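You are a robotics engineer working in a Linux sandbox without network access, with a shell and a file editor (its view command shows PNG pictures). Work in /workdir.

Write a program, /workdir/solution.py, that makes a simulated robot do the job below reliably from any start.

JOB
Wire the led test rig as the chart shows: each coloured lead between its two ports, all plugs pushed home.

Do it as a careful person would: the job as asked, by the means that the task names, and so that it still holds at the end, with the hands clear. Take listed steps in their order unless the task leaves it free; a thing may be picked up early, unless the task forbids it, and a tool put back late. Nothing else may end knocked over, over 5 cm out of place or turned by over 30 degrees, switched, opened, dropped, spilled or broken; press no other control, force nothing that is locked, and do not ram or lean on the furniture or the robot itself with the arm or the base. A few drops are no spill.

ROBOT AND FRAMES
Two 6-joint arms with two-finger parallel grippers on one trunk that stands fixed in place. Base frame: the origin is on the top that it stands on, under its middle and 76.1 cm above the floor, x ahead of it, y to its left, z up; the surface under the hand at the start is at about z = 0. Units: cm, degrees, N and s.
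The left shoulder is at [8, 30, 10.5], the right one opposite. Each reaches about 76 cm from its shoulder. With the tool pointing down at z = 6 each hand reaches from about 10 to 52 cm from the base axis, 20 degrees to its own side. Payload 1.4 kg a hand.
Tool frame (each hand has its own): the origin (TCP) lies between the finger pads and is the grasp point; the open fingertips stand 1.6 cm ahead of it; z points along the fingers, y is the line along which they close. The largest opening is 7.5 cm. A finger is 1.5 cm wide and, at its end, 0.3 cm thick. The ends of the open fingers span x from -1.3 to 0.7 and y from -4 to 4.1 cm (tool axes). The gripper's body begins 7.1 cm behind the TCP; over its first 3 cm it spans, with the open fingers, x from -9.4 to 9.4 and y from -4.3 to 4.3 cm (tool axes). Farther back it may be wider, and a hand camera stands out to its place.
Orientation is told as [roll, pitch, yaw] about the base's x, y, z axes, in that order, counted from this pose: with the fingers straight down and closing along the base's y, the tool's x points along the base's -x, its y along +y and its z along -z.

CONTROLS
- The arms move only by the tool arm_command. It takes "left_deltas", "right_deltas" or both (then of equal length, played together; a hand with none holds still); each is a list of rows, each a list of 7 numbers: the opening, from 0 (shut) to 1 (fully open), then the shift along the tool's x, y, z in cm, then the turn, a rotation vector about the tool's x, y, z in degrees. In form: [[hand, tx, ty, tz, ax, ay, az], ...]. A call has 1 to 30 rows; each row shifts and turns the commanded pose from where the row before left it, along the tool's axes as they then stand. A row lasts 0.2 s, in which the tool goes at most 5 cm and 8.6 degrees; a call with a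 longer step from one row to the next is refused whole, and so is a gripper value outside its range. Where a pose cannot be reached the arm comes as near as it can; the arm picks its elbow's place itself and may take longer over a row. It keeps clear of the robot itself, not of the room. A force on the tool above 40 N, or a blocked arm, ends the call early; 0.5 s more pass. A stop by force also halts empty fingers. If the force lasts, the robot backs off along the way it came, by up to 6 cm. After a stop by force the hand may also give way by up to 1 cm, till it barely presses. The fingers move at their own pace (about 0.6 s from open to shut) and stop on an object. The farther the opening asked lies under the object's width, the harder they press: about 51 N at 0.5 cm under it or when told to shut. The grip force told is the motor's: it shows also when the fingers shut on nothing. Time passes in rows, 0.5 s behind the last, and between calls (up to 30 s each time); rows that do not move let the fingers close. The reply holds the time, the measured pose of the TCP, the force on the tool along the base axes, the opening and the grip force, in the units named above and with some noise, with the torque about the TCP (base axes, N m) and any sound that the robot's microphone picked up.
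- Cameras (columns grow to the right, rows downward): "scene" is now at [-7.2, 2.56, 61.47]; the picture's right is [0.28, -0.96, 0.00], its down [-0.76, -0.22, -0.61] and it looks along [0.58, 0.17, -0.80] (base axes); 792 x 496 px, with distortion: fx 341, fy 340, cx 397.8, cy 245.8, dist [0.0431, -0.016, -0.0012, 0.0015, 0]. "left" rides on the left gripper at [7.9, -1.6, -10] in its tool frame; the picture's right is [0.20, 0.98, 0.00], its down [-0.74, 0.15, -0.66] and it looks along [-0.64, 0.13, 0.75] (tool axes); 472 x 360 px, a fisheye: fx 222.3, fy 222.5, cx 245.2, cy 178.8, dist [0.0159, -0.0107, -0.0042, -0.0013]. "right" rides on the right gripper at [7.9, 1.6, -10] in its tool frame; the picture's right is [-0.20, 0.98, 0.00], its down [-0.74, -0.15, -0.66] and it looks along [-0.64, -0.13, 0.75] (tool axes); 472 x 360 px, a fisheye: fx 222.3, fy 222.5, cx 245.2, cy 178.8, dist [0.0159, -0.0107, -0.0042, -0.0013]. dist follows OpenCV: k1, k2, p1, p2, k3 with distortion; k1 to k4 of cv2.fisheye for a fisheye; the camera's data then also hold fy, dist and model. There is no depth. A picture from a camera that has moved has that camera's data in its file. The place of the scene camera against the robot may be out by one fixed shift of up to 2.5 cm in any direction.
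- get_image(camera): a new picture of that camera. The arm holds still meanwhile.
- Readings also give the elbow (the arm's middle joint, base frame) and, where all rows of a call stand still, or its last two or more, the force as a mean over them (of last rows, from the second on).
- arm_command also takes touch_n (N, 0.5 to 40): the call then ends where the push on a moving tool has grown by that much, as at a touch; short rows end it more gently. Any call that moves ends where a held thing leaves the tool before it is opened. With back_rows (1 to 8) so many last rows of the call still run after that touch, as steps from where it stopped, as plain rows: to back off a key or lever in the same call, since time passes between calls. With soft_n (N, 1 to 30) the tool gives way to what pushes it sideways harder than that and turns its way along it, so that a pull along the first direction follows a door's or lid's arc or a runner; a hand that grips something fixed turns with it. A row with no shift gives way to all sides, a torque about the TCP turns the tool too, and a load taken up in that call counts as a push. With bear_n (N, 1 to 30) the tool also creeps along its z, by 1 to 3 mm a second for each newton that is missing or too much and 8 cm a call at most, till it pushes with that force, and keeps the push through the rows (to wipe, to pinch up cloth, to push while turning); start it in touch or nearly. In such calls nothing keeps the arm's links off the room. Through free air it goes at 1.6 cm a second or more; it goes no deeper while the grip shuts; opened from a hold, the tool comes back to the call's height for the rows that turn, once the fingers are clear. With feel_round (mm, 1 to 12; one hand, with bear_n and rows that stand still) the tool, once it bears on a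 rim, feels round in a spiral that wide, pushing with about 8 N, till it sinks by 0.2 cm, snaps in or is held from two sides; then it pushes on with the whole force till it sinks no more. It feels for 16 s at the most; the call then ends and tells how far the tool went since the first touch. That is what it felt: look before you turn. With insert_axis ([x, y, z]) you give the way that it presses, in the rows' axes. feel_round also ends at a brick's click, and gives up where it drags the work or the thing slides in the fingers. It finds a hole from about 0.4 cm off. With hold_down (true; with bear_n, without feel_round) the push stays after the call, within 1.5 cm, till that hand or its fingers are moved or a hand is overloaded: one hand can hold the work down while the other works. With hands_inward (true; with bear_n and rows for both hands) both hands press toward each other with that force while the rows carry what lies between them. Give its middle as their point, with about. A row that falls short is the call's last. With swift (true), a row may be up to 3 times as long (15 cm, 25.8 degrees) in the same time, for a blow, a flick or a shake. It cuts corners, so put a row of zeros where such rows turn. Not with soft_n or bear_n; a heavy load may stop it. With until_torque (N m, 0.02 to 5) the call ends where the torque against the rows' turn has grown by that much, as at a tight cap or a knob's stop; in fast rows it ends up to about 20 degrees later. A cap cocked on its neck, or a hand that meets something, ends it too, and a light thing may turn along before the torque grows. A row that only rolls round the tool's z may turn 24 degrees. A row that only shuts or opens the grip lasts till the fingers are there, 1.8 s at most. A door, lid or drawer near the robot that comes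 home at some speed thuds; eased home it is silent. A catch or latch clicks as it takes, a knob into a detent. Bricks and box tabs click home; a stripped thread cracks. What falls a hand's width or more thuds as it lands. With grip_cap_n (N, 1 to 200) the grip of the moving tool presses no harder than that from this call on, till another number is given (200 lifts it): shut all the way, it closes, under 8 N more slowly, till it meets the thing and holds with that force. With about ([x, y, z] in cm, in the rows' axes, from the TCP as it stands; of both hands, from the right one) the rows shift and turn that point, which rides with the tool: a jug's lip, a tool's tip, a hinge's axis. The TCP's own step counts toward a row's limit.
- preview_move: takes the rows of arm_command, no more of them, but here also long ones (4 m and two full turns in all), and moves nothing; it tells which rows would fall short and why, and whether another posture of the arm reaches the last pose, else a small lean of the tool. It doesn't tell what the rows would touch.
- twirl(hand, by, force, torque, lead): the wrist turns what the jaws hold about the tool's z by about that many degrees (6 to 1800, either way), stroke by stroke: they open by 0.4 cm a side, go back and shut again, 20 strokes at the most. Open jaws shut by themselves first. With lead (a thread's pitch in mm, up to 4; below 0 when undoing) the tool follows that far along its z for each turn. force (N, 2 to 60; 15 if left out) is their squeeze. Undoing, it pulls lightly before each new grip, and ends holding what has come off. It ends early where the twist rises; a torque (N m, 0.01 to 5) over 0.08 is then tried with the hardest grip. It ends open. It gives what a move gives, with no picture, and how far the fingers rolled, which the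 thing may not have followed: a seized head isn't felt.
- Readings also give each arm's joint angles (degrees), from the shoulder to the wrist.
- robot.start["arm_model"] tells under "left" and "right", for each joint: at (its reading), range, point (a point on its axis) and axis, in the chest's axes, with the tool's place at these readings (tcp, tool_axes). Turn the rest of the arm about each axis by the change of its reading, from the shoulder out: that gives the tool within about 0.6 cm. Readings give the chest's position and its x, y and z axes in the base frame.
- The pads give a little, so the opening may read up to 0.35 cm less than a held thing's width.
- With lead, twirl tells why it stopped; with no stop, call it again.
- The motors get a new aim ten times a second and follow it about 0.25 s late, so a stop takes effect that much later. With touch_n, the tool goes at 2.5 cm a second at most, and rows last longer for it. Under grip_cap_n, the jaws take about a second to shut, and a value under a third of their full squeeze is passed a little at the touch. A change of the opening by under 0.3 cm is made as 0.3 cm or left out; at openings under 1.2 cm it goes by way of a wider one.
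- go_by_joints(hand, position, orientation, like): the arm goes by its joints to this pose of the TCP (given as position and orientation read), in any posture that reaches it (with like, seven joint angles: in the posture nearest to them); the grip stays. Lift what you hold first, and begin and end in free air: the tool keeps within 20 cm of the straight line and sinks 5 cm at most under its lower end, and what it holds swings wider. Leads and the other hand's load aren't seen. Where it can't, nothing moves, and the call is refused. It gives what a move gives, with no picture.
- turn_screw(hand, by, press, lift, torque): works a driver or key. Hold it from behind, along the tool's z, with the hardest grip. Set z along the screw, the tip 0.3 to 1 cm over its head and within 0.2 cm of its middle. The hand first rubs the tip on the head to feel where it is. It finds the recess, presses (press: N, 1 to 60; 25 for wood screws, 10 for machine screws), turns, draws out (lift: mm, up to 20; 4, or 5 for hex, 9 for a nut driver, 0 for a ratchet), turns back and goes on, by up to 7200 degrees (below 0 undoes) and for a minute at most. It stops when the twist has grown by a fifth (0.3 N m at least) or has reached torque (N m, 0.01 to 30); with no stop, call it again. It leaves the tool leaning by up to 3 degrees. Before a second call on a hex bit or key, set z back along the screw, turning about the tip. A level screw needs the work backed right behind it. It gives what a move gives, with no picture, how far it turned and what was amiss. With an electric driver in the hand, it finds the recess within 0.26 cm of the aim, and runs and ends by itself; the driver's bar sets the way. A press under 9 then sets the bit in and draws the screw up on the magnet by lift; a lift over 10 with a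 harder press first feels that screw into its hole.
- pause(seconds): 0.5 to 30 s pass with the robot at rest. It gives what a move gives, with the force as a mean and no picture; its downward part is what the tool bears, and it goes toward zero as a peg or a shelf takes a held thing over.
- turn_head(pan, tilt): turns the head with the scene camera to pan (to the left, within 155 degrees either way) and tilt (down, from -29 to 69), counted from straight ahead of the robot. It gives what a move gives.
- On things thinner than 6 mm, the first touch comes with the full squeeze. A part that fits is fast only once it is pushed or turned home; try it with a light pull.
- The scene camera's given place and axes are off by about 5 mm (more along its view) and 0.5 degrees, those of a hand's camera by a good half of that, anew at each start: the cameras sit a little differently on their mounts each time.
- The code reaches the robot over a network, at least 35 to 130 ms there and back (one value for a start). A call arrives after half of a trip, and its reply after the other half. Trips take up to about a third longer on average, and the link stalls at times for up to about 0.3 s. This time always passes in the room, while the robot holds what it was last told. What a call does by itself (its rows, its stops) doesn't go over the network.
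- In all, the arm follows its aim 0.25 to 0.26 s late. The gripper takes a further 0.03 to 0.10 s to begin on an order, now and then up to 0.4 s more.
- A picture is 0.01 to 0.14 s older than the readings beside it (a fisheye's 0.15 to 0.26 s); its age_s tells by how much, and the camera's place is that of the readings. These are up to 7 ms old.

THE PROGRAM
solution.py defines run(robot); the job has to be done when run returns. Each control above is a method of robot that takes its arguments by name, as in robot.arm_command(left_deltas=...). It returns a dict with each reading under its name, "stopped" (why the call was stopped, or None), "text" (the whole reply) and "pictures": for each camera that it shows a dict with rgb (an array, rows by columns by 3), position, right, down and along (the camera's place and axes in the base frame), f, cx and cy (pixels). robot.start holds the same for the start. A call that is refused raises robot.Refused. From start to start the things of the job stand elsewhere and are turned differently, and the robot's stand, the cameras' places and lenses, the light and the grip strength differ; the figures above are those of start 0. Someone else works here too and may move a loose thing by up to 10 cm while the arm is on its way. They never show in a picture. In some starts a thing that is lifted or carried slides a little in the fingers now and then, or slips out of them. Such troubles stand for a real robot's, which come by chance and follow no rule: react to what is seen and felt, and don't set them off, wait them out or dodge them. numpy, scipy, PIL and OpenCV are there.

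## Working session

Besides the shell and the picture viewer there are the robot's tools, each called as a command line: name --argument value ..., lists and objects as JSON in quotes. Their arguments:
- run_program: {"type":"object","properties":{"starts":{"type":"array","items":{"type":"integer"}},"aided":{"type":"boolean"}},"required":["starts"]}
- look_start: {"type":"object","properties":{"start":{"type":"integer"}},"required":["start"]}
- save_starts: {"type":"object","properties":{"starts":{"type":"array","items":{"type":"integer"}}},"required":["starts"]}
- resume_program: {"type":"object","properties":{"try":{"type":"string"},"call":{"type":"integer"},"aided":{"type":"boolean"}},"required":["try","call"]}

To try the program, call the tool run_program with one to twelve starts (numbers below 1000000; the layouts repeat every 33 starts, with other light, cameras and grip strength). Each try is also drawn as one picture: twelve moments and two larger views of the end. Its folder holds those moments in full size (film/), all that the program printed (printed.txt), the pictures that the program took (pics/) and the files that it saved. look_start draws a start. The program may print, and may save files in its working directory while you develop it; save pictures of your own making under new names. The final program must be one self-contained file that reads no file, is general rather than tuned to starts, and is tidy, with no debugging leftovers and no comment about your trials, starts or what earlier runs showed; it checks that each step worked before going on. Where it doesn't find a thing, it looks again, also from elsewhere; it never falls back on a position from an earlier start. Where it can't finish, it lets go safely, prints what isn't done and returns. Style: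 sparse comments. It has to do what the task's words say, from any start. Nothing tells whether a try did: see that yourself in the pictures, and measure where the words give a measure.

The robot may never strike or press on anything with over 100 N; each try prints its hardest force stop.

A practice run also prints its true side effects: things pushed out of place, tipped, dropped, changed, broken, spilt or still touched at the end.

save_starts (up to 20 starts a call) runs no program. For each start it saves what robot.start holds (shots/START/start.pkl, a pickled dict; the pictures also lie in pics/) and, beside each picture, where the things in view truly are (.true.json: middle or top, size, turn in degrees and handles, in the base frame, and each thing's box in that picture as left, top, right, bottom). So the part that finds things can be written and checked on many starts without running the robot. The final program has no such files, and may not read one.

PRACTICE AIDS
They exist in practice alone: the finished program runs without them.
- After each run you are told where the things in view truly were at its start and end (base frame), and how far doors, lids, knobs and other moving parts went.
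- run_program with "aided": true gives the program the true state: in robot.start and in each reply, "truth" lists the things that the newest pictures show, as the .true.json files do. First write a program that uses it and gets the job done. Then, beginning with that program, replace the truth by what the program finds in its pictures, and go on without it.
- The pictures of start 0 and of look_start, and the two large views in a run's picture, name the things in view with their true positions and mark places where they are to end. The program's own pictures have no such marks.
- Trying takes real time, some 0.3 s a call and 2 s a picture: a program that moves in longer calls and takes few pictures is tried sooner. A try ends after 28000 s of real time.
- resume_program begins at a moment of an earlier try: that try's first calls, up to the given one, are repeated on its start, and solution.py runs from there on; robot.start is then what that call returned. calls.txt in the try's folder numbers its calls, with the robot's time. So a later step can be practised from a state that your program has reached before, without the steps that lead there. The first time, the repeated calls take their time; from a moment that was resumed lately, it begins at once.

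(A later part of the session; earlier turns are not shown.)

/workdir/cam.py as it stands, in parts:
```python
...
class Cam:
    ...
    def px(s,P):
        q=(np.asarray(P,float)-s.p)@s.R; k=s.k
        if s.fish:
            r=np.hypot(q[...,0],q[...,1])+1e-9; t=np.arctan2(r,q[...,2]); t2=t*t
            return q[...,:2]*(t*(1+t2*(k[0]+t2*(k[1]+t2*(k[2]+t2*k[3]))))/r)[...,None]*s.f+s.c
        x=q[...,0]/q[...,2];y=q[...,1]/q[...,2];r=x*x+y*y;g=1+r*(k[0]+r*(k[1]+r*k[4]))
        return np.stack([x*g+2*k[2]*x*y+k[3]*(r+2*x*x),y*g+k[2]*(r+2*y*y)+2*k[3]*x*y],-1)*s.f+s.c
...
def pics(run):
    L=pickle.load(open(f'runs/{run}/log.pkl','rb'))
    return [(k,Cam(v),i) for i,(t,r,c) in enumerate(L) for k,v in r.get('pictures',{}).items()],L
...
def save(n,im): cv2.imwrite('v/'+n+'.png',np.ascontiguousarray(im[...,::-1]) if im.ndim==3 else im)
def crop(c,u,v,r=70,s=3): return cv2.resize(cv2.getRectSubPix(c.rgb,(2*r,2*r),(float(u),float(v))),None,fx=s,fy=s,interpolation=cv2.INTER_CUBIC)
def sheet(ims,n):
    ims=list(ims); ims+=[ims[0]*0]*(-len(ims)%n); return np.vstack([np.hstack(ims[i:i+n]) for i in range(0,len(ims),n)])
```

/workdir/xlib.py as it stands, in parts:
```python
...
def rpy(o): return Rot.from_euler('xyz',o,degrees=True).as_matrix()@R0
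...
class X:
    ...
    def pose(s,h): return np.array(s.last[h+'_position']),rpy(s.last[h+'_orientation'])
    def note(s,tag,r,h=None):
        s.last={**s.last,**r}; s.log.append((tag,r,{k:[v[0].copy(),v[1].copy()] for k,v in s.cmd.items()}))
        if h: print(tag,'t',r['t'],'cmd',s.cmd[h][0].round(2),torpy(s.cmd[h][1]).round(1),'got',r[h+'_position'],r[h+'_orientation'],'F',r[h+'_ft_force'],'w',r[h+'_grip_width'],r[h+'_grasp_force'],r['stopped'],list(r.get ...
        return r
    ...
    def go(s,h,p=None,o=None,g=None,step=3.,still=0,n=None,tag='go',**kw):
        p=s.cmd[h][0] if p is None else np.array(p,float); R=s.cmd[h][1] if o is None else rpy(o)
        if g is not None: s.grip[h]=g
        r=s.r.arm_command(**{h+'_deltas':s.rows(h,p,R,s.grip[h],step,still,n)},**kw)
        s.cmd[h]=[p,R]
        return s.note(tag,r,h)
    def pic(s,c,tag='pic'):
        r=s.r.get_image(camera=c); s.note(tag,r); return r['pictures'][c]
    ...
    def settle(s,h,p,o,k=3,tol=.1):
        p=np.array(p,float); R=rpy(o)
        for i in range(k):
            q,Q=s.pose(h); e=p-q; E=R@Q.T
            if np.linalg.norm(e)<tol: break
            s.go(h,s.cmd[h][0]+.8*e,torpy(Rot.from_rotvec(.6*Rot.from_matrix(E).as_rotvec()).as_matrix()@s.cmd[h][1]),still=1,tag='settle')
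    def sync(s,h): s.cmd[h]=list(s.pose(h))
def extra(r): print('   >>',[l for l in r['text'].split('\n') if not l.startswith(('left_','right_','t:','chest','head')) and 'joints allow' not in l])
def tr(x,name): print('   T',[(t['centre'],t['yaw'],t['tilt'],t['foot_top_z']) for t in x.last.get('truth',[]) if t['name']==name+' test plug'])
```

run_program --starts '[0]'

```text
start 0: the program ran to its end; ended at 91 s after 80 calls; force stops 0; side effects: none; picture: runs/007_start0/film.png
truly, at the start (base frame, cm): black test lead middle [26.9, 41.1, 0.3]; black test plug middle [37.4, 39.5, 0.6], turned -111.0 degrees; black test plug middle [35.8, 35.2, 0.6], turned -111.0 degrees; red test lead middle [22.6, 32.8, 0.3]; red test plug middle [32.8, 29.9, 0.6], turned -119.0 degrees; red test plug middle [30.5, 25.9, 0.6], turned -119.0 degrees; orange test lead middle [25.4, 22.3, 0.3]; orange test plug middle [35.8, 20.0, 0.6], turned -116.0 degrees; orange test plug middle [33.8, 15.8, 0.6], turned -116.0 degrees; blue test lead middle [27.4, 13.3, 0.3]; blue test plug middle [37.5, 10.1, 0.6], turned -120.0 degrees; blue test plug middle [35.2, 6.1, 0.6], turned -120.0 degrees; yellow test lead middle [23.3, 3.3, 0.3]; yellow test plug middle [33.5, 0.6, 0.6], turned -117.0 degrees; yellow test plug middle [31.4, -3.5, 0.6], turned -117.0 degrees; green test lead middle [30.1, -7.0, 0.3]
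truly, at the end (base frame, cm): black test lead middle [26.9, 41.1, 0.3]; black test plug middle [37.4, 39.5, 0.6], turned -111.0 degrees; black test plug middle [35.8, 35.2, 0.6], turned -111.0 degrees; red test lead middle [22.6, 32.8, 0.3]; red test plug middle [32.8, 29.9, 0.6], turned -119.0 degrees; red test plug middle [30.5, 25.9, 0.6], turned -119.0 degrees; orange test lead middle [25.4, 22.3, 0.3]; orange test plug middle [35.8, 20.0, 0.6], turned -116.0 degrees; orange test plug middle [33.8, 15.8, 0.6], turned -116.0 degrees; blue test lead middle [27.4, 13.3, 0.3]; blue test plug middle [37.5, 10.1, 0.6], turned -120.0 degrees; blue test plug middle [35.2, 6.1, 0.6], turned -120.0 degrees; yellow test lead middle [23.3, 3.3, 0.3]; yellow test plug middle [33.5, 0.6, 0.6], turned -117.0 degrees; yellow test plug middle [31.4, -3.5, 0.6], turned -117.0 degrees; green test lead middle [30.1, -7.0, 0.3]
-1.  -42.1   0.5] got [41.49, 13.73, 3.97] [-0.4, -41.4, 0.0] F [0.0, 0.2, -2.3] w 1.24 0.1 None []
go t 68.2 cmd [40.79 14.    4.71] [  0. -45.   0.] got [40.21, 14.19, 3.67] [1.8, -41.7, -1.4] F [3.5, -1.7, 0.1] w 1.24 0.0 None []
settle t 69.2 cmd [41.26 13.85  5.54] [ -1.2 -47.    1. ] got [40.87, 14.0, 4.57] [0.7, -44.2, -0.2] F [2.5, -1.7, 0.6] w 1.24 0.0 None []
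settle t 70.2 cmd [41.2  13.85  5.65] [ -1.6 -47.4   1.1] got [40.91, 13.97, 4.82] [0.2, -45.1, 0.0] F [4.2, -2.3, -0.5] w 1.24 0.0 None []
TABLE t 74.7 cmd [41.2  13.85  0.65] [ -1.6 -47.4   1.1] got [41.23, 13.73, 2.17] [-1.8, -47.5, 1.3] F [-0.1, 0.8, -0.3] w 1.24 0.0 stopped in row 20 (left hand): the force on the tool changed by as much as was asked; the commanded pose now lies on the row's line, as far along as the tool got []
go t 75.9 cmd [41.23 13.73  5.17] [ -1.8 -47.5   1.3] got [41.01, 13.84, 4.23] [-1.2, -46.9, 0.8] F [-0.4, 0.8, -2.7] w 1.24 0.1 None []
go t 76.7 cmd [40.73 14.    4.64] [  0. -50.   0.] got [40.31, 14.14, 3.73] [1.7, -46.9, -1.1] F [3.7, -1.6, -1.4] w 1.24 0.1 None []
settle t 77.7 cmd [41.07 13.89  5.37] [ -1.1 -51.8   0.8] got [40.77, 14.07, 4.6] [1.0, -49.3, -0.6] F [3.5, -2.0, -0.4] w 1.24 0.0 None []
TABLE t 82.1 cmd [41.07 13.89  0.37] [ -1.1 -51.8   0.8] got [41.04, 13.82, 2.12] [-1.0, -51.6, 0.9] F [0.4, 1.1, -0.5] w 1.24 0.1 stopped in row 19 (left hand): the force on the tool changed by as much as was asked; the commanded pose now lies on the row's line, as far along as the tool got []
go t 83.1 cmd [41.04 13.82  5.12] [ -1.  -51.6   0.9] got [40.97, 13.94, 4.3] [-0.8, -51.5, 0.6] F [0.5, -0.5, -2.4] w 1.24 0.1 None []
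go t 83.9 cmd [40.68 14.    4.57] [  0. -55.   0.] got [40.12, 14.38, 3.46] [2.3, -51.6, -2.3] F [2.8, -0.5, -0.7] w 1.24 0.1 None []
settle t 85.0 cmd [41.13 13.7   5.46] [ -1.6 -57.    1.6] got [40.82, 13.92, 4.62] [0.8, -54.9, -0.8] F [3.4, -2.3, -0.4] w 1.24 0.0 None []
settle t 86.0 cmd [41.02 13.76  5.43] [ -2.1 -57.1   2.1] got [40.84, 13.89, 4.64] [0.6, -55.1, -0.7] F [4.0, -2.2, -0.3] w 1.24 0.1 None []
TABLE t 89.7 cmd [41.02 13.76  0.43] [ -2.1 -57.1   2.1] got [41.01, 13.81, 2.86] [-1.9, -57.1, 1.5] F [-0.9, 0.2, 3.0] w 1.24 0.0 stopped in row 15 (left hand): the force on the tool changed by as much as was asked; the commanded pose now lies on the row's line, as far along as the tool got []
go t 90.7 cmd [41.01 13.81  5.86] [ -1.9 -57.1   1.5] got [41.09, 13.73, 5.28] [-1.9, -57.1, 1.3] F [0.6, 0.1, -1.7] w 1.24 0.1 None []
```

```bash
cd /workdir; grep -E "^(FACE|TABLE)" runs/007_start0/printed.txt | cut -c1-130; python3 -c "
from cam import *
P,L=pics('007_start0')
l=[c for k,c,i in P if k=='left']; r=[c for k,c,i in P if k=='right']
b=sheet([crop(c,*c.px([39,5,7]),80,2.4)[::-1,::-1] for c in r[:4]]+[crop(c,*c.px([36,14,4]),80,2.4)[::-1,::-1] for c in r[7:]]+[cv2.resize(c.rgb[:,56:416],(384,384))[::-1,::-1] for c in l[1:3]+l[7:9]],4)
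save('a',b)
"
```

```text
FACE t 13.4 cmd [45.15  5.02  5.3 ] [ -0.3 -30.9   0.9] got [42.09, 5.02, 5.68] [-0.3, -30.4, 0.7] F [1.1, -0.8, 0.8] w 1.24 0.1 s
FACE t 20.0 cmd [44.81  5.27  6.9 ] [ -0.9 -37.   -0.1] got [41.96, 5.17, 6.38] [-1.0, -36.9, 0.3] F [1.4, -1.4, 0.7] w 1.24 0.1 s
FACE t 26.7 cmd [44.9   5.18  6.88] [ -1.5 -42.5   0.8] got [41.8, 5.7, 6.41] [-0.6, -41.7, 0.6] F [0.8, -1.3, 0.9] w 1.24 0.0 sto
FACE t 33.5 cmd [44.59  5.18  6.28] [ -1.  -47.2   0.4] got [41.57, 5.56, 5.94] [-0.3, -46.2, 0.3] F [-0.1, -0.6, 0.8] w 1.24 0.1 
FACE t 40.3 cmd [44.9   5.03  6.7 ] [ -1.9 -52.7   1.4] got [41.73, 5.62, 6.09] [-0.3, -51.5, 0.7] F [0.3, -0.7, 0.2] w 1.24 0.1 s
TABLE t 49.2 cmd [39.61 13.84 -0.15] [ -0.1 -23.9  -0.7] got [39.69, 13.84, 3.04] [0.0, -25.1, -0.2] F [-1.1, -1.3, 1.3] w 1.24 0.
TABLE t 57.9 cmd [39.73 13.87  0.67] [ -0.2 -38.2   0.2] got [39.8, 13.85, 2.16] [-1.5, -37.1, 1.0] F [-0.9, 0.0, 2.0] w 1.24 0.0 
TABLE t 66.3 cmd [41.52 13.7   0.42] [ -1. -42.   1.] got [41.57, 13.65, 2.17] [-1.0, -42.1, 0.5] F [-2.4, 1.3, 2.6] w 1.24 0.2 st
TABLE t 74.7 cmd [41.2  13.85  0.65] [ -1.6 -47.4   1.1] got [41.23, 13.73, 2.17] [-1.8, -47.5, 1.3] F [-0.1, 0.8, -0.3] w 1.24 0.
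TABLE t 82.1 cmd [41.07 13.89  0.37] [ -1.1 -51.8   0.8] got [41.04, 13.82, 2.12] [-1.0, -51.6, 0.9] F [0.4, 1.1, -0.5] w 1.24 0.1
TABLE t 89.7 cmd [41.02 13.76  0.43] [ -2.1 -57.1   2.1] got [41.01, 13.81, 2.86] [-1.9, -57.1, 1.5] F [-0.9, 0.2, 3.0] w 1.24 0.0
```

View /workdir/v/a.png

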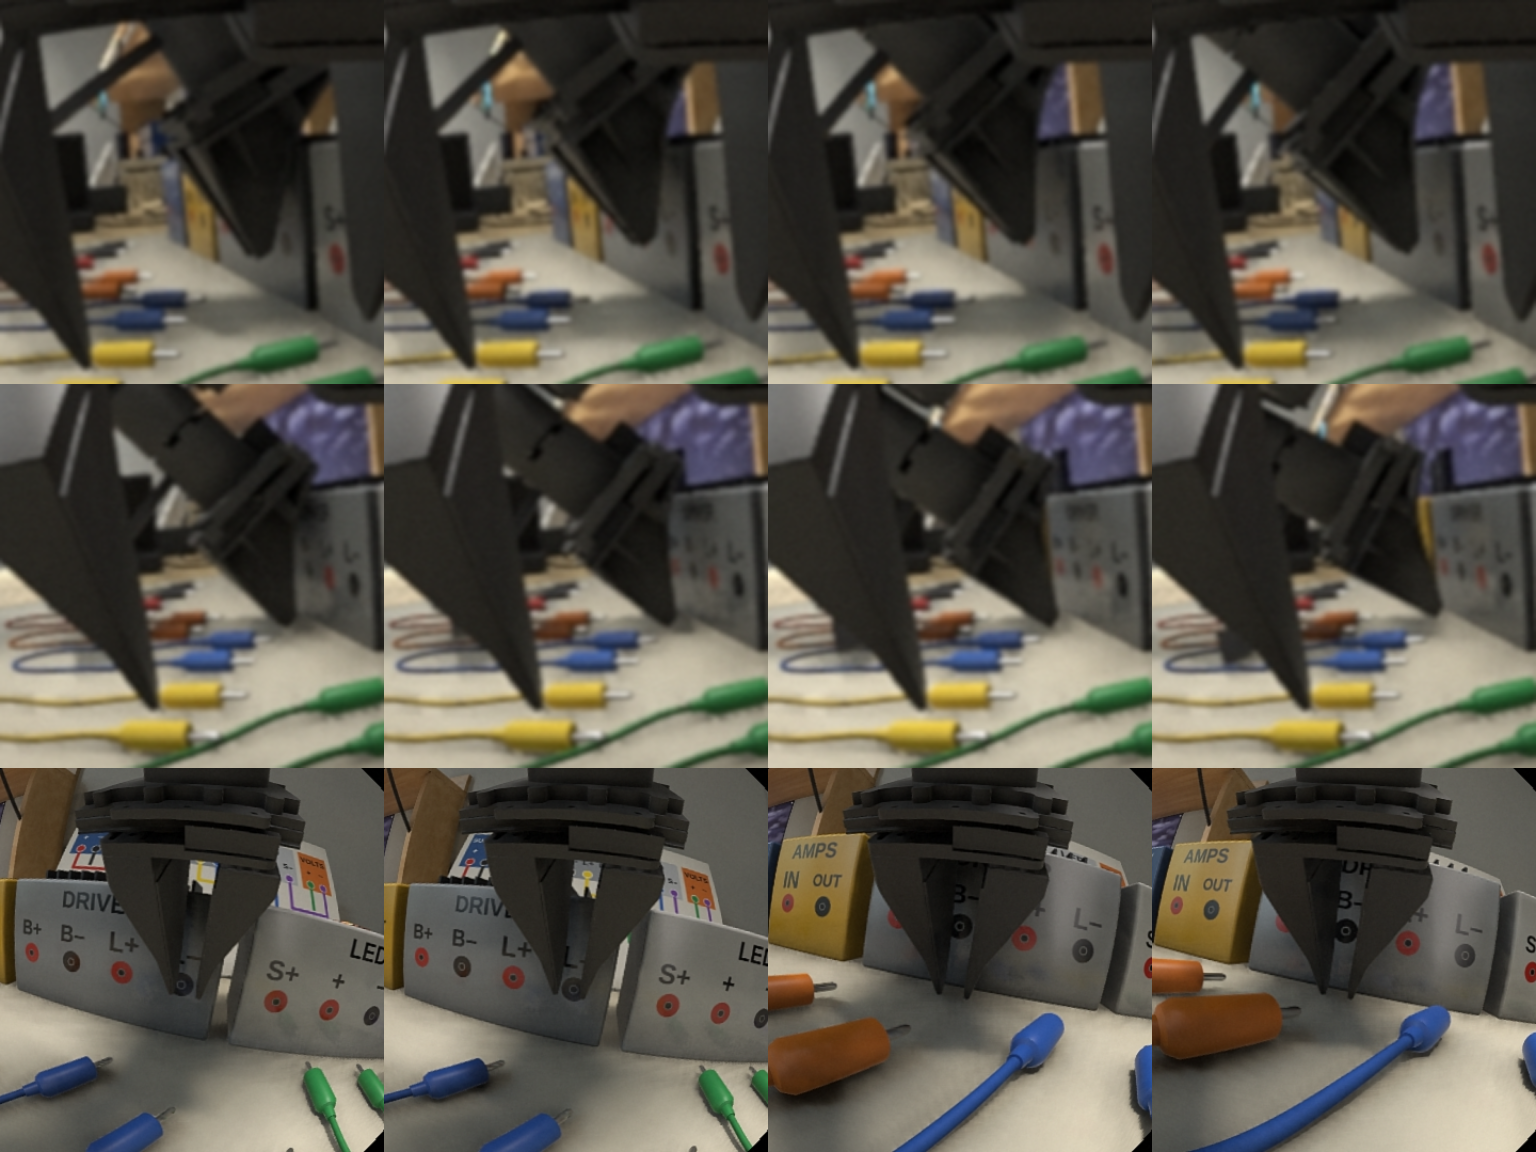

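```bash
cd /workdir; cat >> xlib.py <<'E'
def plug(x,name,near): return min((t for t in x.last['truth'] if t['name']==name+' test plug'),key=lambda t:np.linalg.norm(np.array(t['centre'])-near))
E
cat > e5.py <<'E'
def run(robot):
    x=X(robot); h='left'
    x.go('right',[34,-22,12],[0,-35,80],g=0); x.go('right',[36,-12,6.5],[0,-30,80],g=1)
    o=[0,-40,-30]; a=np.radians(-30); u=np.array([np.cos(a),np.sin(a),0])
    P=np.array([37.5,10.1,2.17])-np.array([.1,.55,0])-1.05*u
    x.go(h,[36,20,13],o,g=.4)
    x.go(h,P+[0,0,2.5],o); x.settle(h,P+[0,0,2.5],o,k=2); x.pic(h)
    x.go(h,[P[0],P[1],x.cmd[h][0][2]-5],o,step=.3,touch_n=7,tag='touch'); x.sync(h); x.pic(h)
    x.go(h,g=0,n=1,still=2); x.pic(h); x.pic('right'); tr(x,'blue')
    x.go(h,x.cmd[h][0]+[-1,0,4]); x.pic(h);x.pic('right'); tr(x,'blue')
    o=[0,-40,0]
    x.go(h,[39,5.2,5.2],o); x.settle(h,[39,5.2,5.2],o); tr(x,'blue')
    for i in range(3):
        c=np.array(plug(x,'blue',[40,6,4])['centre']); x.settle(h,x.pose(h)[0]+np.array([40.7,5.8,3.7])-c,o,k=2); tr(x,'blue')
    x.pic(h); x.pic('right')
    r=x.go(h,x.cmd[h][0]+[3,0,0],step=.2,touch_n=7,tag='touch'); extra(r); x.sync(h); x.pic(h); x.pic('right'); tr(x,'blue')
    ax=(x.pose(h)[1].T@[1,0,0]).tolist()
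    r=x.go(h,n=3,bear_n=25,feel_round=5,insert_axis=ax,tag='feel'); extra(r); x.sync(h); x.pic('left'); x.pic('right'); tr(x,'blue')
    x.go(h,g=.3,n=1,still=1); x.pic('left'); tr(x,'blue')
    x.go(h,x.cmd[h][0]+[-2,0,4]); x.pic('left'); x.pic('right'); tr(x,'blue')
    x.save()
E
cat xlib.py e5.py > solution.py
```

```text
(no output)
```

run_program --starts '[0]' --aided true

```text
start 0: the program ran to its end; ended at 50 s after 36 calls; force stops 0; side effects: none; picture: runs/008_start0/film.png
truly, at the start (base frame, cm): black test lead middle [26.9, 41.1, 0.3]; black test plug middle [37.4, 39.5, 0.6], turned -111.0 degrees; black test plug middle [35.8, 35.2, 0.6], turned -111.0 degrees; red test lead middle [22.6, 32.8, 0.3]; red test plug middle [32.8, 29.9, 0.6], turned -119.0 degrees; red test plug middle [30.5, 25.9, 0.6], turned -119.0 degrees; orange test lead middle [25.4, 22.3, 0.3]; orange test plug middle [35.8, 20.0, 0.6], turned -116.0 degrees; orange test plug middle [33.8, 15.8, 0.6], turned -116.0 degrees; blue test lead middle [27.4, 13.3, 0.3]; blue test plug middle [37.5, 10.1, 0.6], turned -120.0 degrees; blue test plug middle [35.2, 6.1, 0.6], turned -120.0 degrees; yellow test lead middle [23.3, 3.3, 0.3]; yellow test plug middle [33.5, 0.6, 0.6], turned -117.0 degrees; yellow test plug middle [31.4, -3.5, 0.6], turned -117.0 degrees; green test lead middle [30.1, -7.0, 0.3]
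truly, at the end (base frame, cm): black test lead middle [26.9, 41.1, 0.3]; black test plug middle [35.8, 35.2, 0.6], turned -111.0 degrees; red test lead middle [22.6, 32.8, 0.3]; red test plug middle [32.8, 29.9, 0.6], turned -119.0 degrees; red test plug middle [30.5, 25.9, 0.6], turned -119.0 degrees; orange test lead middle [25.4, 22.3, 0.3]; orange test plug middle [35.8, 20.0, 0.6], turned -116.0 degrees; orange test plug middle [33.8, 15.8, 0.6], turned -116.0 degrees; blue test lead middle [31.0, 6.3, 0.3]; blue test plug middle [41.8, 5.5, 0.7], turned -104.0 degrees; blue test plug middle [40.3, 3.2, 0.7], turned -90.0 degrees; yellow test lead middle [23.3, 3.3, 0.3]; yellow test plug middle [33.5, 0.6, 0.6], turned -117.0 degrees; yellow test plug middle [31.4, -3.5, 0.6], turned -117.0 degrees; green test lead middle [30.1, -7.0, 0.3]; green test plug middle [40.3, -3.2, 0.6], turned -89.0 degrees
, 90, [0.0, 1.3])]
go t 18.4 cmd [39.   5.2  5.2] [  0. -40.   0.] got [38.9, 4.96, 5.37] [-1.1, -40.0, -1.5] F [-2.2, 4.1, 0.2] w 1.15 51.2 None []
settle t 19.4 cmd [39.08  5.39  5.06] [  0.7 -40.    0.9] got [38.85, 5.47, 5.19] [-0.3, -39.7, 0.7] F [-2.7, 4.2, -1.6] w 1.15 50.7 None []
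settle t 20.4 cmd [39.2   5.18  5.07] [  0.8 -40.2   0.5] got [38.97, 5.36, 5.17] [0.0, -39.9, 0.7] F [-2.7, 3.6, -1.9] w 1.15 50.7 None []
settle t 21.5 cmd [39.22  5.05  5.1 ] [  0.8 -40.3   0.1] got [39.07, 5.18, 5.27] [0.0, -40.0, 0.6] F [-2.6, 4.0, -1.6] w 1.15 51.5 None []
   T [([40.4, 5.8, 3.6], -90.0, 90, [2.9, 4.2]), ([38.1, 4.0, 0.7], -89.0, 90, [-0.1, 1.4])]
settle t 22.5 cmd [39.46  5.05  5.18] [  0.8 -40.3  -0.3] got [39.15, 5.19, 5.22] [0.1, -39.9, 0.5] F [-3.0, 2.9, 0.3] w 1.15 51.7 None []
settle t 23.5 cmd [39.64  5.04  5.3 ] [  0.8 -40.3  -0.6] got [39.32, 5.1, 5.37] [-0.1, -40.2, 0.7] F [-3.4, 3.2, -0.2] w 1.15 50.4 None []
   T [([40.6, 5.7, 3.7], -90.0, 90, [3.0, 4.3]), ([38.4, 3.9, 0.7], -89.0, 90, [-0.1, 1.4])]
settle t 24.5 cmd [39.72  5.12  5.3 ] [  0.8 -40.2  -1. ] got [39.37, 5.21, 5.35] [0.4, -40.2, -0.1] F [-1.4, 2.3, -0.4] w 1.15 51.1 None []
   T [([40.6, 5.7, 3.7], -91.0, 90, [3.0, 4.3]), ([38.4, 3.9, 0.7], -89.0, 90, [-0.1, 1.4])]
settle t 25.5 cmd [39.8  5.2  5.3] [  0.6 -40.1  -1. ] got [39.43, 5.25, 5.38] [0.6, -40.2, -0.3] F [-2.5, 1.5, -1.1] w 1.15 51.1 None []
   T [([40.6, 5.7, 3.7], -91.0, 90, [3.0, 4.3]), ([38.4, 3.9, 0.7], -89.0, 90, [-0.1, 1.4])]
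touch t 29.4 cmd [42.8  5.2  5.3] [  0.6 -40.1  -1. ] got [40.99, 5.31, 4.83] [1.4, -37.7, -2.0] F [-7.6, 3.0, 0.2] w 1.15 51.0 None []
   >> []
   T [([42.0, 5.7, 3.1], -92.0, 87, [2.3, 3.9]), ([39.8, 3.3, 0.7], -89.0, 90, [-0.1, 1.4])]
feel t 46.8 cmd [40.99  5.31  4.83] [  1.4 -37.7  -2. ] got [41.49, 5.1, 5.29] [8.2, -26.5, -8.2] F [-11.9, 7.5, -3.6] w 1.15 51.5 None []
   >> ['the left tool went since the first touch: [0.32, -0.21, 0.48]']
   T [([42.1, 5.5, 3.3], -95.0, 76, [2.0, 4.6]), ([40.3, 2.9, 0.7], -89.0, 90, [-0.2, 1.5])]
go t 48.2 cmd [41.49  5.1   5.29] [  8.2 -26.5  -8.2] got [42.01, 4.49, 5.74] [7.4, -28.4, -6.9] F [-10.8, 4.4, -1.9] w 2.27 0.3 None []
   T [([41.8, 5.5, 0.7], -104.0, 90, [0.0, 1.3]), ([40.3, 3.2, 0.7], -90.0, 90, [0.0, 1.3])]
go t 49.4 cmd [39.49  5.1   9.29] [  8.2 -26.5  -8.2] got [42.94, 3.57, 9.23] [5.9, -34.8, -5.2] F [0.6, 0.8, -1.2] w 2.25 0.0 None []
   T [([41.8, 5.5, 0.7], -104.0, 90, [0.0, 1.3]), ([40.3, 3.2, 0.7], -90.0, 90, [0.0, 1.3])]
```

```bash
cd /workdir; R=$(ls runs | tail -1); grep -v ^settle runs/$R/printed.txt | cut -c1-170; python3 -c "
from cam import *
P,L=pics('$R')
l=[c for k,c,i in P if k=='left']; r=[c for k,c,i in P if k=='right']
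b=sheet([crop(c,245,165,50,3)[::-1,::-1] for c in l[:9]]+[crop(c,*c.px([42,5,4]),50,3)[::-1,::-1] for c in r],5)
save('a',b)
"
```

```text
go t 3.3 cmd [ 34. -22.  12.] [ -0. -35.  80.] got [34.14, -22.46, 11.73] [1.6, -33.7, 77.1] F [4.2, -0.1, 1.7] w 0.0 37.9 None []
go t 4.7 cmd [ 36.  -12.    6.5] [  0. -30.  80.] got [35.07, -12.31, 6.5] [1.8, -30.3, 80.5] F [-2.7, -2.3, -0.5] w 7.51 0.1 None []
go t 6.9 cmd [36. 20. 13.] [ -0. -40. -30.] got [35.72, 20.44, 12.46] [-0.8, -37.0, -27.7] F [3.2, -0.2, 2.7] w 3.01 0.1 None []
go t 8.6 cmd [36.49 10.07  4.67] [ -0. -40. -30.] got [36.19, 10.12, 5.14] [-0.2, -39.3, -31.5] F [-0.1, 0.0, 1.4] w 3.01 0.0 None []
touch t 13.8 cmd [36.49 10.07 -0.99] [ -0. -40. -30.] got [36.5, 10.15, 2.15] [0.0, -40.3, -29.8] F [-2.3, 1.0, 2.6] w 3.01 0.0 stopped in row 12 (left hand): the force o
go t 15.3 cmd [36.5  10.15  2.15] [ -0.  -40.3 -29.8] got [36.51, 10.17, 2.15] [0.2, -40.3, -29.9] F [-0.7, 0.3, -0.6] w 1.15 51.0 None []
   T [([37.5, 10.0, 0.7], -121.0, 91, [0.0, 1.4]), ([35.2, 6.1, 0.6], -120.0, 90, [0.0, 1.3])]
go t 16.6 cmd [35.5  10.15  6.15] [ -0.  -40.3 -29.8] got [35.65, 10.03, 5.38] [0.0, -40.3, -30.6] F [0.6, 0.2, -2.1] w 1.15 51.2 None []
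   T [([36.2, 10.0, 3.6], -122.0, 90, [3.0, 4.3]), ([35.2, 6.1, 0.6], -120.0, 90, [0.0, 1.3])]
go t 18.4 cmd [39.   5.2  5.2] [  0. -40.   0.] got [38.9, 4.96, 5.37] [-1.1, -40.0, -1.5] F [-2.2, 4.1, 0.2] w 1.15 51.2 None []
   T [([40.4, 5.8, 3.6], -90.0, 90, [2.9, 4.2]), ([38.1, 4.0, 0.7], -89.0, 90, [-0.1, 1.4])]
   T [([40.6, 5.7, 3.7], -90.0, 90, [3.0, 4.3]), ([38.4, 3.9, 0.7], -89.0, 90, [-0.1, 1.4])]
   T [([40.6, 5.7, 3.7], -91.0, 90, [3.0, 4.3]), ([38.4, 3.9, 0.7], -89.0, 90, [-0.1, 1.4])]
   T [([40.6, 5.7, 3.7], -91.0, 90, [3.0, 4.3]), ([38.4, 3.9, 0.7], -89.0, 90, [-0.1, 1.4])]
touch t 29.4 cmd [42.8  5.2  5.3] [  0.6 -40.1  -1. ] got [40.99, 5.31, 4.83] [1.4, -37.7, -2.0] F [-7.6, 3.0, 0.2] w 1.15 51.0 None []
   >> []
   T [([42.0, 5.7, 3.1], -92.0, 87, [2.3, 3.9]), ([39.8, 3.3, 0.7], -89.0, 90, [-0.1, 1.4])]
feel t 46.8 cmd [40.99  5.31  4.83] [  1.4 -37.7  -2. ] got [41.49, 5.1, 5.29] [8.2, -26.5, -8.2] F [-11.9, 7.5, -3.6] w 1.15 51.5 None []
   >> ['the left tool went since the first touch: [0.32, -0.21, 0.48]']
   T [([42.1, 5.5, 3.3], -95.0, 76, [2.0, 4.6]), ([40.3, 2.9, 0.7], -89.0, 90, [-0.2, 1.5])]
go t 48.2 cmd [41.49  5.1   5.29] [  8.2 -26.5  -8.2] got [42.01, 4.49, 5.74] [7.4, -28.4, -6.9] F [-10.8, 4.4, -1.9] w 2.27 0.3 None []
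   T [([41.8, 5.5, 0.7], -104.0, 90, [0.0, 1.3]), ([40.3, 3.2, 0.7], -90.0, 90, [0.0, 1.3])]
go t 49.4 cmd [39.49  5.1   9.29] [  8.2 -26.5  -8.2] got [42.94, 3.57, 9.23] [5.9, -34.8, -5.2] F [0.6, 0.8, -1.2] w 2.25 0.0 None []
   T [([41.8, 5.5, 0.7], -104.0, 90, [0.0, 1.3]), ([40.3, 3.2, 0.7], -90.0, 90, [0.0, 1.3])]
```

View /workdir/v/a.png

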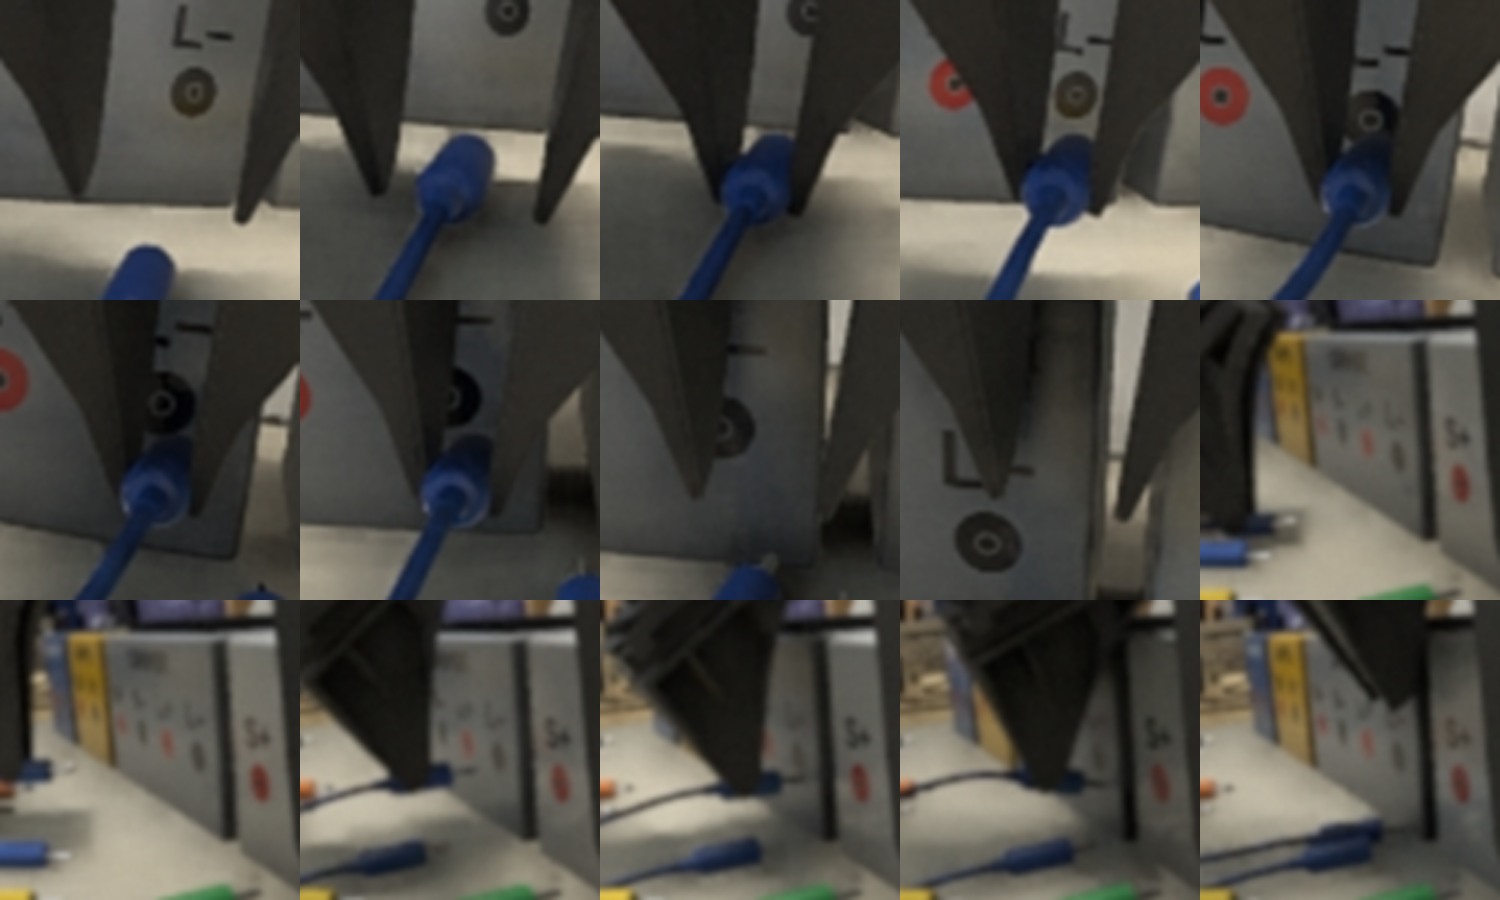

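```bash
cd /workdir
cat > kin.py <<'E'
import numpy as np
from scipy.spatial.transform import Rotation as Rot
J6=[0,1,3,4,5,6]
class Kin:
    def __init__(s,start,h):
        m=start['arm_model'][h]; o=np.array(start['chest position'])
        s.q0=np.array(m['at'])[J6]; s.lim=np.array(m['range'])[J6]
        s.pt=np.array(m['point'])[J6]+o; a=np.array(m['axis'])[J6]; s.ax=a/np.linalg.norm(a,axis=1)[:,None]
        s.p0=np.array(m['tcp'])+o; u,_,v=np.linalg.svd(np.array(m['tool_axes']).T); s.R0=u@v
    def fk(s,q):
        R=np.eye(3);t=np.zeros(3);A=[];P=[]
        for a,p,d in zip(s.ax,s.pt,np.radians(q-s.q0)):
            A.append(R@a);P.append(R@p+t)
            r=Rot.from_rotvec(a*d).as_matrix(); t=t+R@(p-r@p); R=R@r
        p=R@s.p0+t; A=np.array(A)
        return p,R@s.R0,np.vstack([np.cross(A,p-np.array(P)).T*np.pi/180,A.T])
    def ik(s,p,R,q):
        q=np.array(q,float)
        for i in range(30):
            a,B,J=s.fk(q); e=np.r_[p-a,np.degrees(Rot.from_matrix(R@B.T).as_rotvec())]
            if abs(e).max()<1e-4: break
            d=np.linalg.solve(J.T@J+1e-6*np.eye(6),J.T@e); q+=d*min(1,20/abs(d).max())
        return q
E
python3 -c "
from kin import *; from xlib import *
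np.set_printoptions(precision=2,suppress=True,linewidth=200)
st=pickle.load(open('shots/0/start.pkl','rb')); K=Kin(st,'left')
L=pickle.load(open('runs/004_start0/log.pkl','rb'))
for t,r,c in L:
    if 'left_position' not in r: continue
    q=np.array(r['left_joint angles'])[J6]; p,R,J=K.fk(q)
    qi=K.ik(np.array(r['left_position']),rpy(r['left_orientation']),q); qc=K.ik(*c['left'],q)
    tau=J.T@np.r_[np.array(r['left_ft_force'])*180/np.pi/100,r['left_ft_torque']]
    print(p-r['left_position'],'q',qi,'cmd-q',qc-qi,'tau',tau)
"
```

```text
[ 0.01 -0.   -0.01] q [ 9.7  -1.85 93.61 70.21 91.9   8.27] cmd-q [ 0.66 -0.93  0.93 -1.69  1.62  1.48] tau [-0.01 -0.28 -0.9  -0.58  0.01 -0.04]
[-0.01  0.04 -0.02] q [ 9.72 -1.94 93.91 69.55 92.23  8.74] cmd-q [ 0.64 -0.83  0.64 -1.03  1.29  1.  ] tau [-0.2  -0.14 -1.13 -0.9   0.09 -0.1 ]
[-0.01  0.03 -0.02] q [ 9.78 -1.93 93.89 69.57 92.35  8.8 ] cmd-q [ 0.58 -0.84  0.65 -1.04  1.17  0.95] tau [-0.14 -0.5  -1.27 -0.73  0.06 -0.06]
[ 0.    0.04 -0.01] q [ 9.8  -1.95 93.94 69.55 92.36  8.82] cmd-q [ 0.56 -0.82  0.61 -1.02  1.16  0.93] tau [-0.24 -0.5  -0.99 -0.41  0.1  -0.08]
[0.   0.02 0.01] q [32.02  8.66 91.95 63.83 99.17 29.2 ] cmd-q [ 0.33  0.75 -1.4  -0.89  1.37  1.57] tau [-0.13  0.54  1.82  1.42  0.03 -0.18]
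[ 0.03 -0.    0.01] q [30.8  12.59 98.53 51.62 99.64 29.46] cmd-q [-0.18  1.09  0.56 -1.78  0.38 -0.38] tau [ 0.24 -0.48 -0.34  0.03 -0.13  0.08]
[-0.03  0.01 -0.07] q [29.5  17.54 98.84 45.73 99.75 28.51] cmd-q [-0.46  1.11  0.79 -1.66 -0.2  -0.95] tau [ 0.34 -0.61 -0.57 -0.1  -0.17  0.06]
[-0.01  0.02 -0.07] q [29.42 17.53 98.83 45.26 99.71 28.25] cmd-q [-0.5   1.    0.95 -1.26 -0.2  -0.82] tau [ 0.62 -0.41 -0.32  0.   -0.28  0.09]
[ 0.02  0.01 -0.04] q [29.3  17.56 98.87 45.18 99.67 28.14] cmd-q [-0.53  0.88  1.06 -1.23 -0.2  -0.84] tau [ 0.35 -0.66 -0.62 -0.13 -0.17  0.09]
[ 0.01  0.01 -0.01] q [29.2  17.61 99.06 45.04 99.65 27.97] cmd-q [-0.56  0.72  1.01 -1.15 -0.22 -0.8 ] tau [ 0.16 -0.73 -0.94 -0.37 -0.07  0.05]
[0.01 0.02 0.02] q [29.03 17.59 99.31 44.99 99.56 27.74] cmd-q [-0.52  0.63  0.91 -1.16 -0.17 -0.71] tau [ 0.14 -0.6  -0.88 -0.4  -0.05  0.09]
[-0.02 -0.01  0.01] q [28.76 17.53 99.57 44.79 99.56 27.5 ] cmd-q [-0.39  0.58  0.78 -1.02 -0.22 -0.59] tau [ 0.24 -0.5  -0.88 -0.45 -0.09  0.12]
[0.03 0.04 0.01] q [28.76 17.51 99.8  44.71 99.58 27.42] cmd-q [-0.53  0.5   0.7  -1.   -0.27 -0.65] tau [ 0.51 -0.57 -0.84 -0.38 -0.19  0.08]
[ 0.04  0.03 -0.04] q [28.78 17.49 99.87 44.58 99.63 27.43] cmd-q [-0.41  0.63  0.49 -0.81 -0.28 -0.52] tau [ 0.23 -0.4  -0.3   0.05 -0.07  0.03]
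[ 0.02 -0.   -0.03] q [28.8  17.55 99.79 44.69 99.59 27.46] cmd-q [-0.3   0.67  0.43 -0.86 -0.2  -0.43] tau [ 0.03 -0.65 -0.72 -0.23  0.04  0.02]
[ 0.02 -0.   -0.02] q [28.8  17.55 99.81 44.67 99.59 27.46] cmd-q [-0.16  0.77  0.27 -0.78 -0.16 -0.29] tau [ 0.05 -0.3  -0.43 -0.19 -0.05  0.04]
[ 0.02  0.02 -0.01] q [28.82 17.57 99.8  44.63 99.56 27.39] cmd-q [-0.05  0.86  0.12 -0.69 -0.09 -0.09] tau [ 0.27  0.04  0.15  0.15 -0.15  0.04]
[ 0.01 -0.02 -0.01] q [28.87 17.56 99.82 44.64 99.58 27.43] cmd-q [ 0.05  0.98 -0.04 -0.63 -0.07  0.  ] tau [ 0.26 -0.39 -0.44 -0.11 -0.11  0.09]
[ 0.   -0.03 -0.02] q [28.95 17.56 99.79 44.66 99.57 27.41] cmd-q [ 0.1   1.08 -0.16 -0.59 -0.02  0.15] tau [-0.05 -0.13  0.41  0.49  0.06 -0.06]
[ 0.03  0.03 -0.02] q [28.95 17.56 99.79 44.66 99.57 27.41] cmd-q [ 0.1   1.03 -0.32 -0.37 -0.02  0.15] tau [-0.25  0.11  0.63  0.51  0.14 -0.1 ]
[-0.    0.04 -0.03] q [28.93 17.55 99.81 44.65 99.57 27.39] cmd-q [ 0.12  0.98 -0.5  -0.15 -0.01  0.16] tau [-0.06  0.44  1.01  0.64  0.02 -0.05]
[-0.01  0.04 -0.04] q [28.92 17.57 99.77 44.68 99.56 27.39] cmd-q [ 0.12  0.92 -0.62  0.04 -0.01  0.17] tau [-0.34  0.09  0.66  0.53  0.17 -0.06]
[0.03 0.02 0.01] q [28.94 17.58 99.75 44.68 99.57 27.4 ] cmd-q [ 0.11  0.85 -0.77  0.25 -0.02  0.16] tau [-0.23  0.09  0.71  0.56  0.09 -0.04]
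[0.02 0.02 0.  ] q [28.93 17.59 99.71 44.71 99.57 27.39] cmd-q [ 0.12  0.79 -0.89  0.44 -0.01  0.17] tau [-0.41  0.28  1.24  0.93  0.19 -0.14]
[ 0.   -0.01 -0.01] q [28.98 17.6  99.68 44.75 99.58 27.44] cmd-q [ 0.07  0.73 -1.02  0.62 -0.03  0.12] tau [ 0.35  0.28  0.9   0.59 -0.16  0.  ]
[ 0.    0.   -0.01] q [28.99 17.61 99.66 44.75 99.59 27.45] cmd-q [ 0.05  0.77 -0.84  0.4  -0.03  0.11] tau [-0.    0.5   1.18  0.73  0.01 -0.05]
[ 0.    0.01 -0.01] q [29.01 17.62 99.65 44.76 99.59 27.47] cmd-q [ 0.04  0.81 -0.66  0.18 -0.04  0.09] tau [-0.27  0.57  1.12  0.67  0.11 -0.03]
[-0.01  0.03 -0.03] q [29.04 17.66 99.55 44.82 99.6  27.5 ] cmd-q [ 0.01  0.82 -0.4  -0.11 -0.05  0.06] tau [-0.05  0.18  0.69  0.52  0.02 -0.05]
[-0.01  0.04 -0.02] q [29.05 17.68 99.55 44.81 99.6  27.51] cmd-q [-0.01  0.86 -0.24 -0.31 -0.05  0.05] tau [-0.19  0.26  0.63  0.44  0.06 -0.02]
[-0.04  0.04 -0.08] q [29.01 17.69 99.53 44.81 99.59 27.47] cmd-q [ 0.04  0.9  -0.06 -0.52 -0.04  0.09] tau [ 0.06  0.01  0.62  0.55 -0.01 -0.07]
[ 0.    0.01 -0.07] q [29.   17.69 99.56 44.78 99.59 27.46] cmd-q [ 0.05  0.96  0.08 -0.71 -0.03  0.1 ] tau [ 0.07  0.06  0.47  0.4  -0.02 -0.04]
[ 0.    0.01 -0.07] q [29.   17.69 99.56 44.78 99.59 27.46] cmd-q [-0.02  1.14 -0.17 -0.66 -0.06  0.03] tau [-0.3  -0.09  0.58  0.61  0.13 -0.08]
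[ 0.    0.04 -0.06] q [28.94 17.72 99.54 44.77 99.6  27.5 ] cmd-q [-0.04  1.29 -0.39 -0.6  -0.09 -0.08] tau [-0.17 -0.34  0.29  0.49  0.08 -0.03]
[ 0.01 -0.   -0.04] q [28.9  17.68 99.78 44.57 99.59 27.46] cmd-q [-0.07  1.51 -0.87 -0.34 -0.1  -0.12] tau [-0.08  0.43  1.42  1.03  0.04 -0.06]
[ 0.05  0.   -0.01] q [28.96 17.99 99.59 44.71 99.66 27.46] cmd-q [-0.21  1.38 -0.93 -0.44 -0.2  -0.19] tau [-0.13  0.54  1.36  0.93  0.05 -0.07]
[0.05 0.01 0.01] q [28.87 18.01 99.61 44.68 99.66 27.48] cmd-q [-0.19  1.55 -1.2  -0.35 -0.22 -0.27] tau [-0.21  0.49  1.54  1.1   0.06 -0.06]
[0.04 0.03 0.  ] q [28.86 18.12 99.57 44.7  99.62 27.48] cmd-q [-0.11  1.25 -0.91 -0.43 -0.15 -0.21] tau [-0.04  0.52  1.58  1.14  0.04 -0.09]
[ 0.04  0.03 -0.01] q [28.86 18.11 99.55 44.72 99.62 27.48] cmd-q [-0.04  1.08 -0.65 -0.5  -0.13 -0.14] tau [-0.25  0.05  0.64  0.55  0.1  -0.06]
[ 0.02  0.01 -0.01] q [28.92 18.13 99.53 44.72 99.6  27.44] cmd-q [-0.02  0.88 -0.38 -0.55 -0.09 -0.03] tau [ 0.12  0.17  0.65  0.48 -0.04 -0.01]
[0.03 0.04 0.01] q [28.97 18.15 99.54 44.69 99.62 27.49] cmd-q [ 0.01  0.67 -0.15 -0.57 -0.09 -0.  ] tau [ 0.34 -0.02  0.37  0.38 -0.14 -0.01]
[0.04 0.05 0.  ] q [28.99 18.14 99.53 44.71 99.62 27.51] cmd-q [ 0.06  0.5   0.1  -0.64 -0.07  0.05] tau [-0.26 -0.18 -0.28 -0.12  0.11  0.  ]
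[ 0.01  0.03 -0.04] q [32.95  8.97 98.25 56.15 99.92 30.56] cmd-q [ 0.33 -1.47 -0.96  2.13  0.89  1.11] tau [-0.42  0.6   0.43 -0.09  0.21 -0.09]
[ 0.04  0.04 -0.03] q [ 33.     8.89  98.26  57.17 100.12  30.87] cmd-q [ 0.29 -1.38 -0.96  1.11  0.69  0.81] tau [ 0.08  0.72  0.59 -0.02 -0.07 -0.05]
```

```bash
cd /workdir; cat >> xlib.py <<'E'
class JX(X):
    def __init__(s,robot):
        X.__init__(s,robot); s.K={h:Kin(robot.start,h) for h in s.cmd}
    def q(s,h): return s.K[h].ik(*s.pose(h),np.array(s.last[h+'_joint angles'])[J6])
    def qc(s,h): return s.K[h].ik(*s.cmd[h],s.q(h))
    def jgo(s,paths,tag='j',**kw):
        a={}
        for h,qs in paths.items():
            rows=[]
            for q in qs:
                p,R,_=s.K[h].fk(q); p0,Ra=s.cmd[h]
                rows.append([float(v) for v in [s.grip[h],*(Ra.T@(p-p0)),*np.degrees(Rot.from_matrix(Ra.T@R).as_rotvec())]]); s.cmd[h]=[p,R]
            a[h+'_deltas']=rows
        return s.note(tag,s.r.arm_command(**a,**kw))
    def absgo(s,h,p,o):
        r=s.r.go_by_joints(hand=h,position=list(p),orientation=list(o)); s.cmd[h]=[np.array(p,float),rpy(o)]; return s.note('abs',r,h)
E
cat > e6.py <<'E'
def run(robot):
    t0=time.time(); x=JX(robot); H=('left','right')
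    x.go('left',[32,20,12],[0,-40,0]); x.go('right',[32,-22,12],[0,-40,0])
    extra(x.absgo('left',[32,14,9],[0,-40,0])); x.absgo('right',[32,-24,9],[0,-40,0])
    q0={h:x.qc(h) for h in H}; sg=np.array([1,-1,-1,1,1,1.])
    for h in H: x.pic(h)
    seq=list(np.arange(0,2.4,.3))+list(np.arange(2.4,-2.4,-.3))+list(np.arange(-2.4,2.41,.3))+[2.4,2.4,2.4,1.2,1.2,1.2,-1,-1,-2,-2,0,0,1.5,0,-1.5,0,2,0]
    for k,a in enumerate(seq):
        x.jgo({h:[q0[h]+a*sg] for h in H},tag='ramp')
        if k in (8,24): 
            for h in H: x.pic(h)
    for A in (1.5,2.2):
      for off in (2.5,-2.5):
        x.jgo({h:[q0[h]+off*sg]*2 for h in H},tag='off')
        x.jgo({h:[q0[h]+sg*A*(1-i/10)*(-1)**i for i in range(8)]+[q0[h]] for h in H},tag='dith')
    print('real',time.time()-t0,x.last['t'])
    x.save()
E
cat kin.py xlib.py e6.py > solution.py
```

```text
(no output)
```

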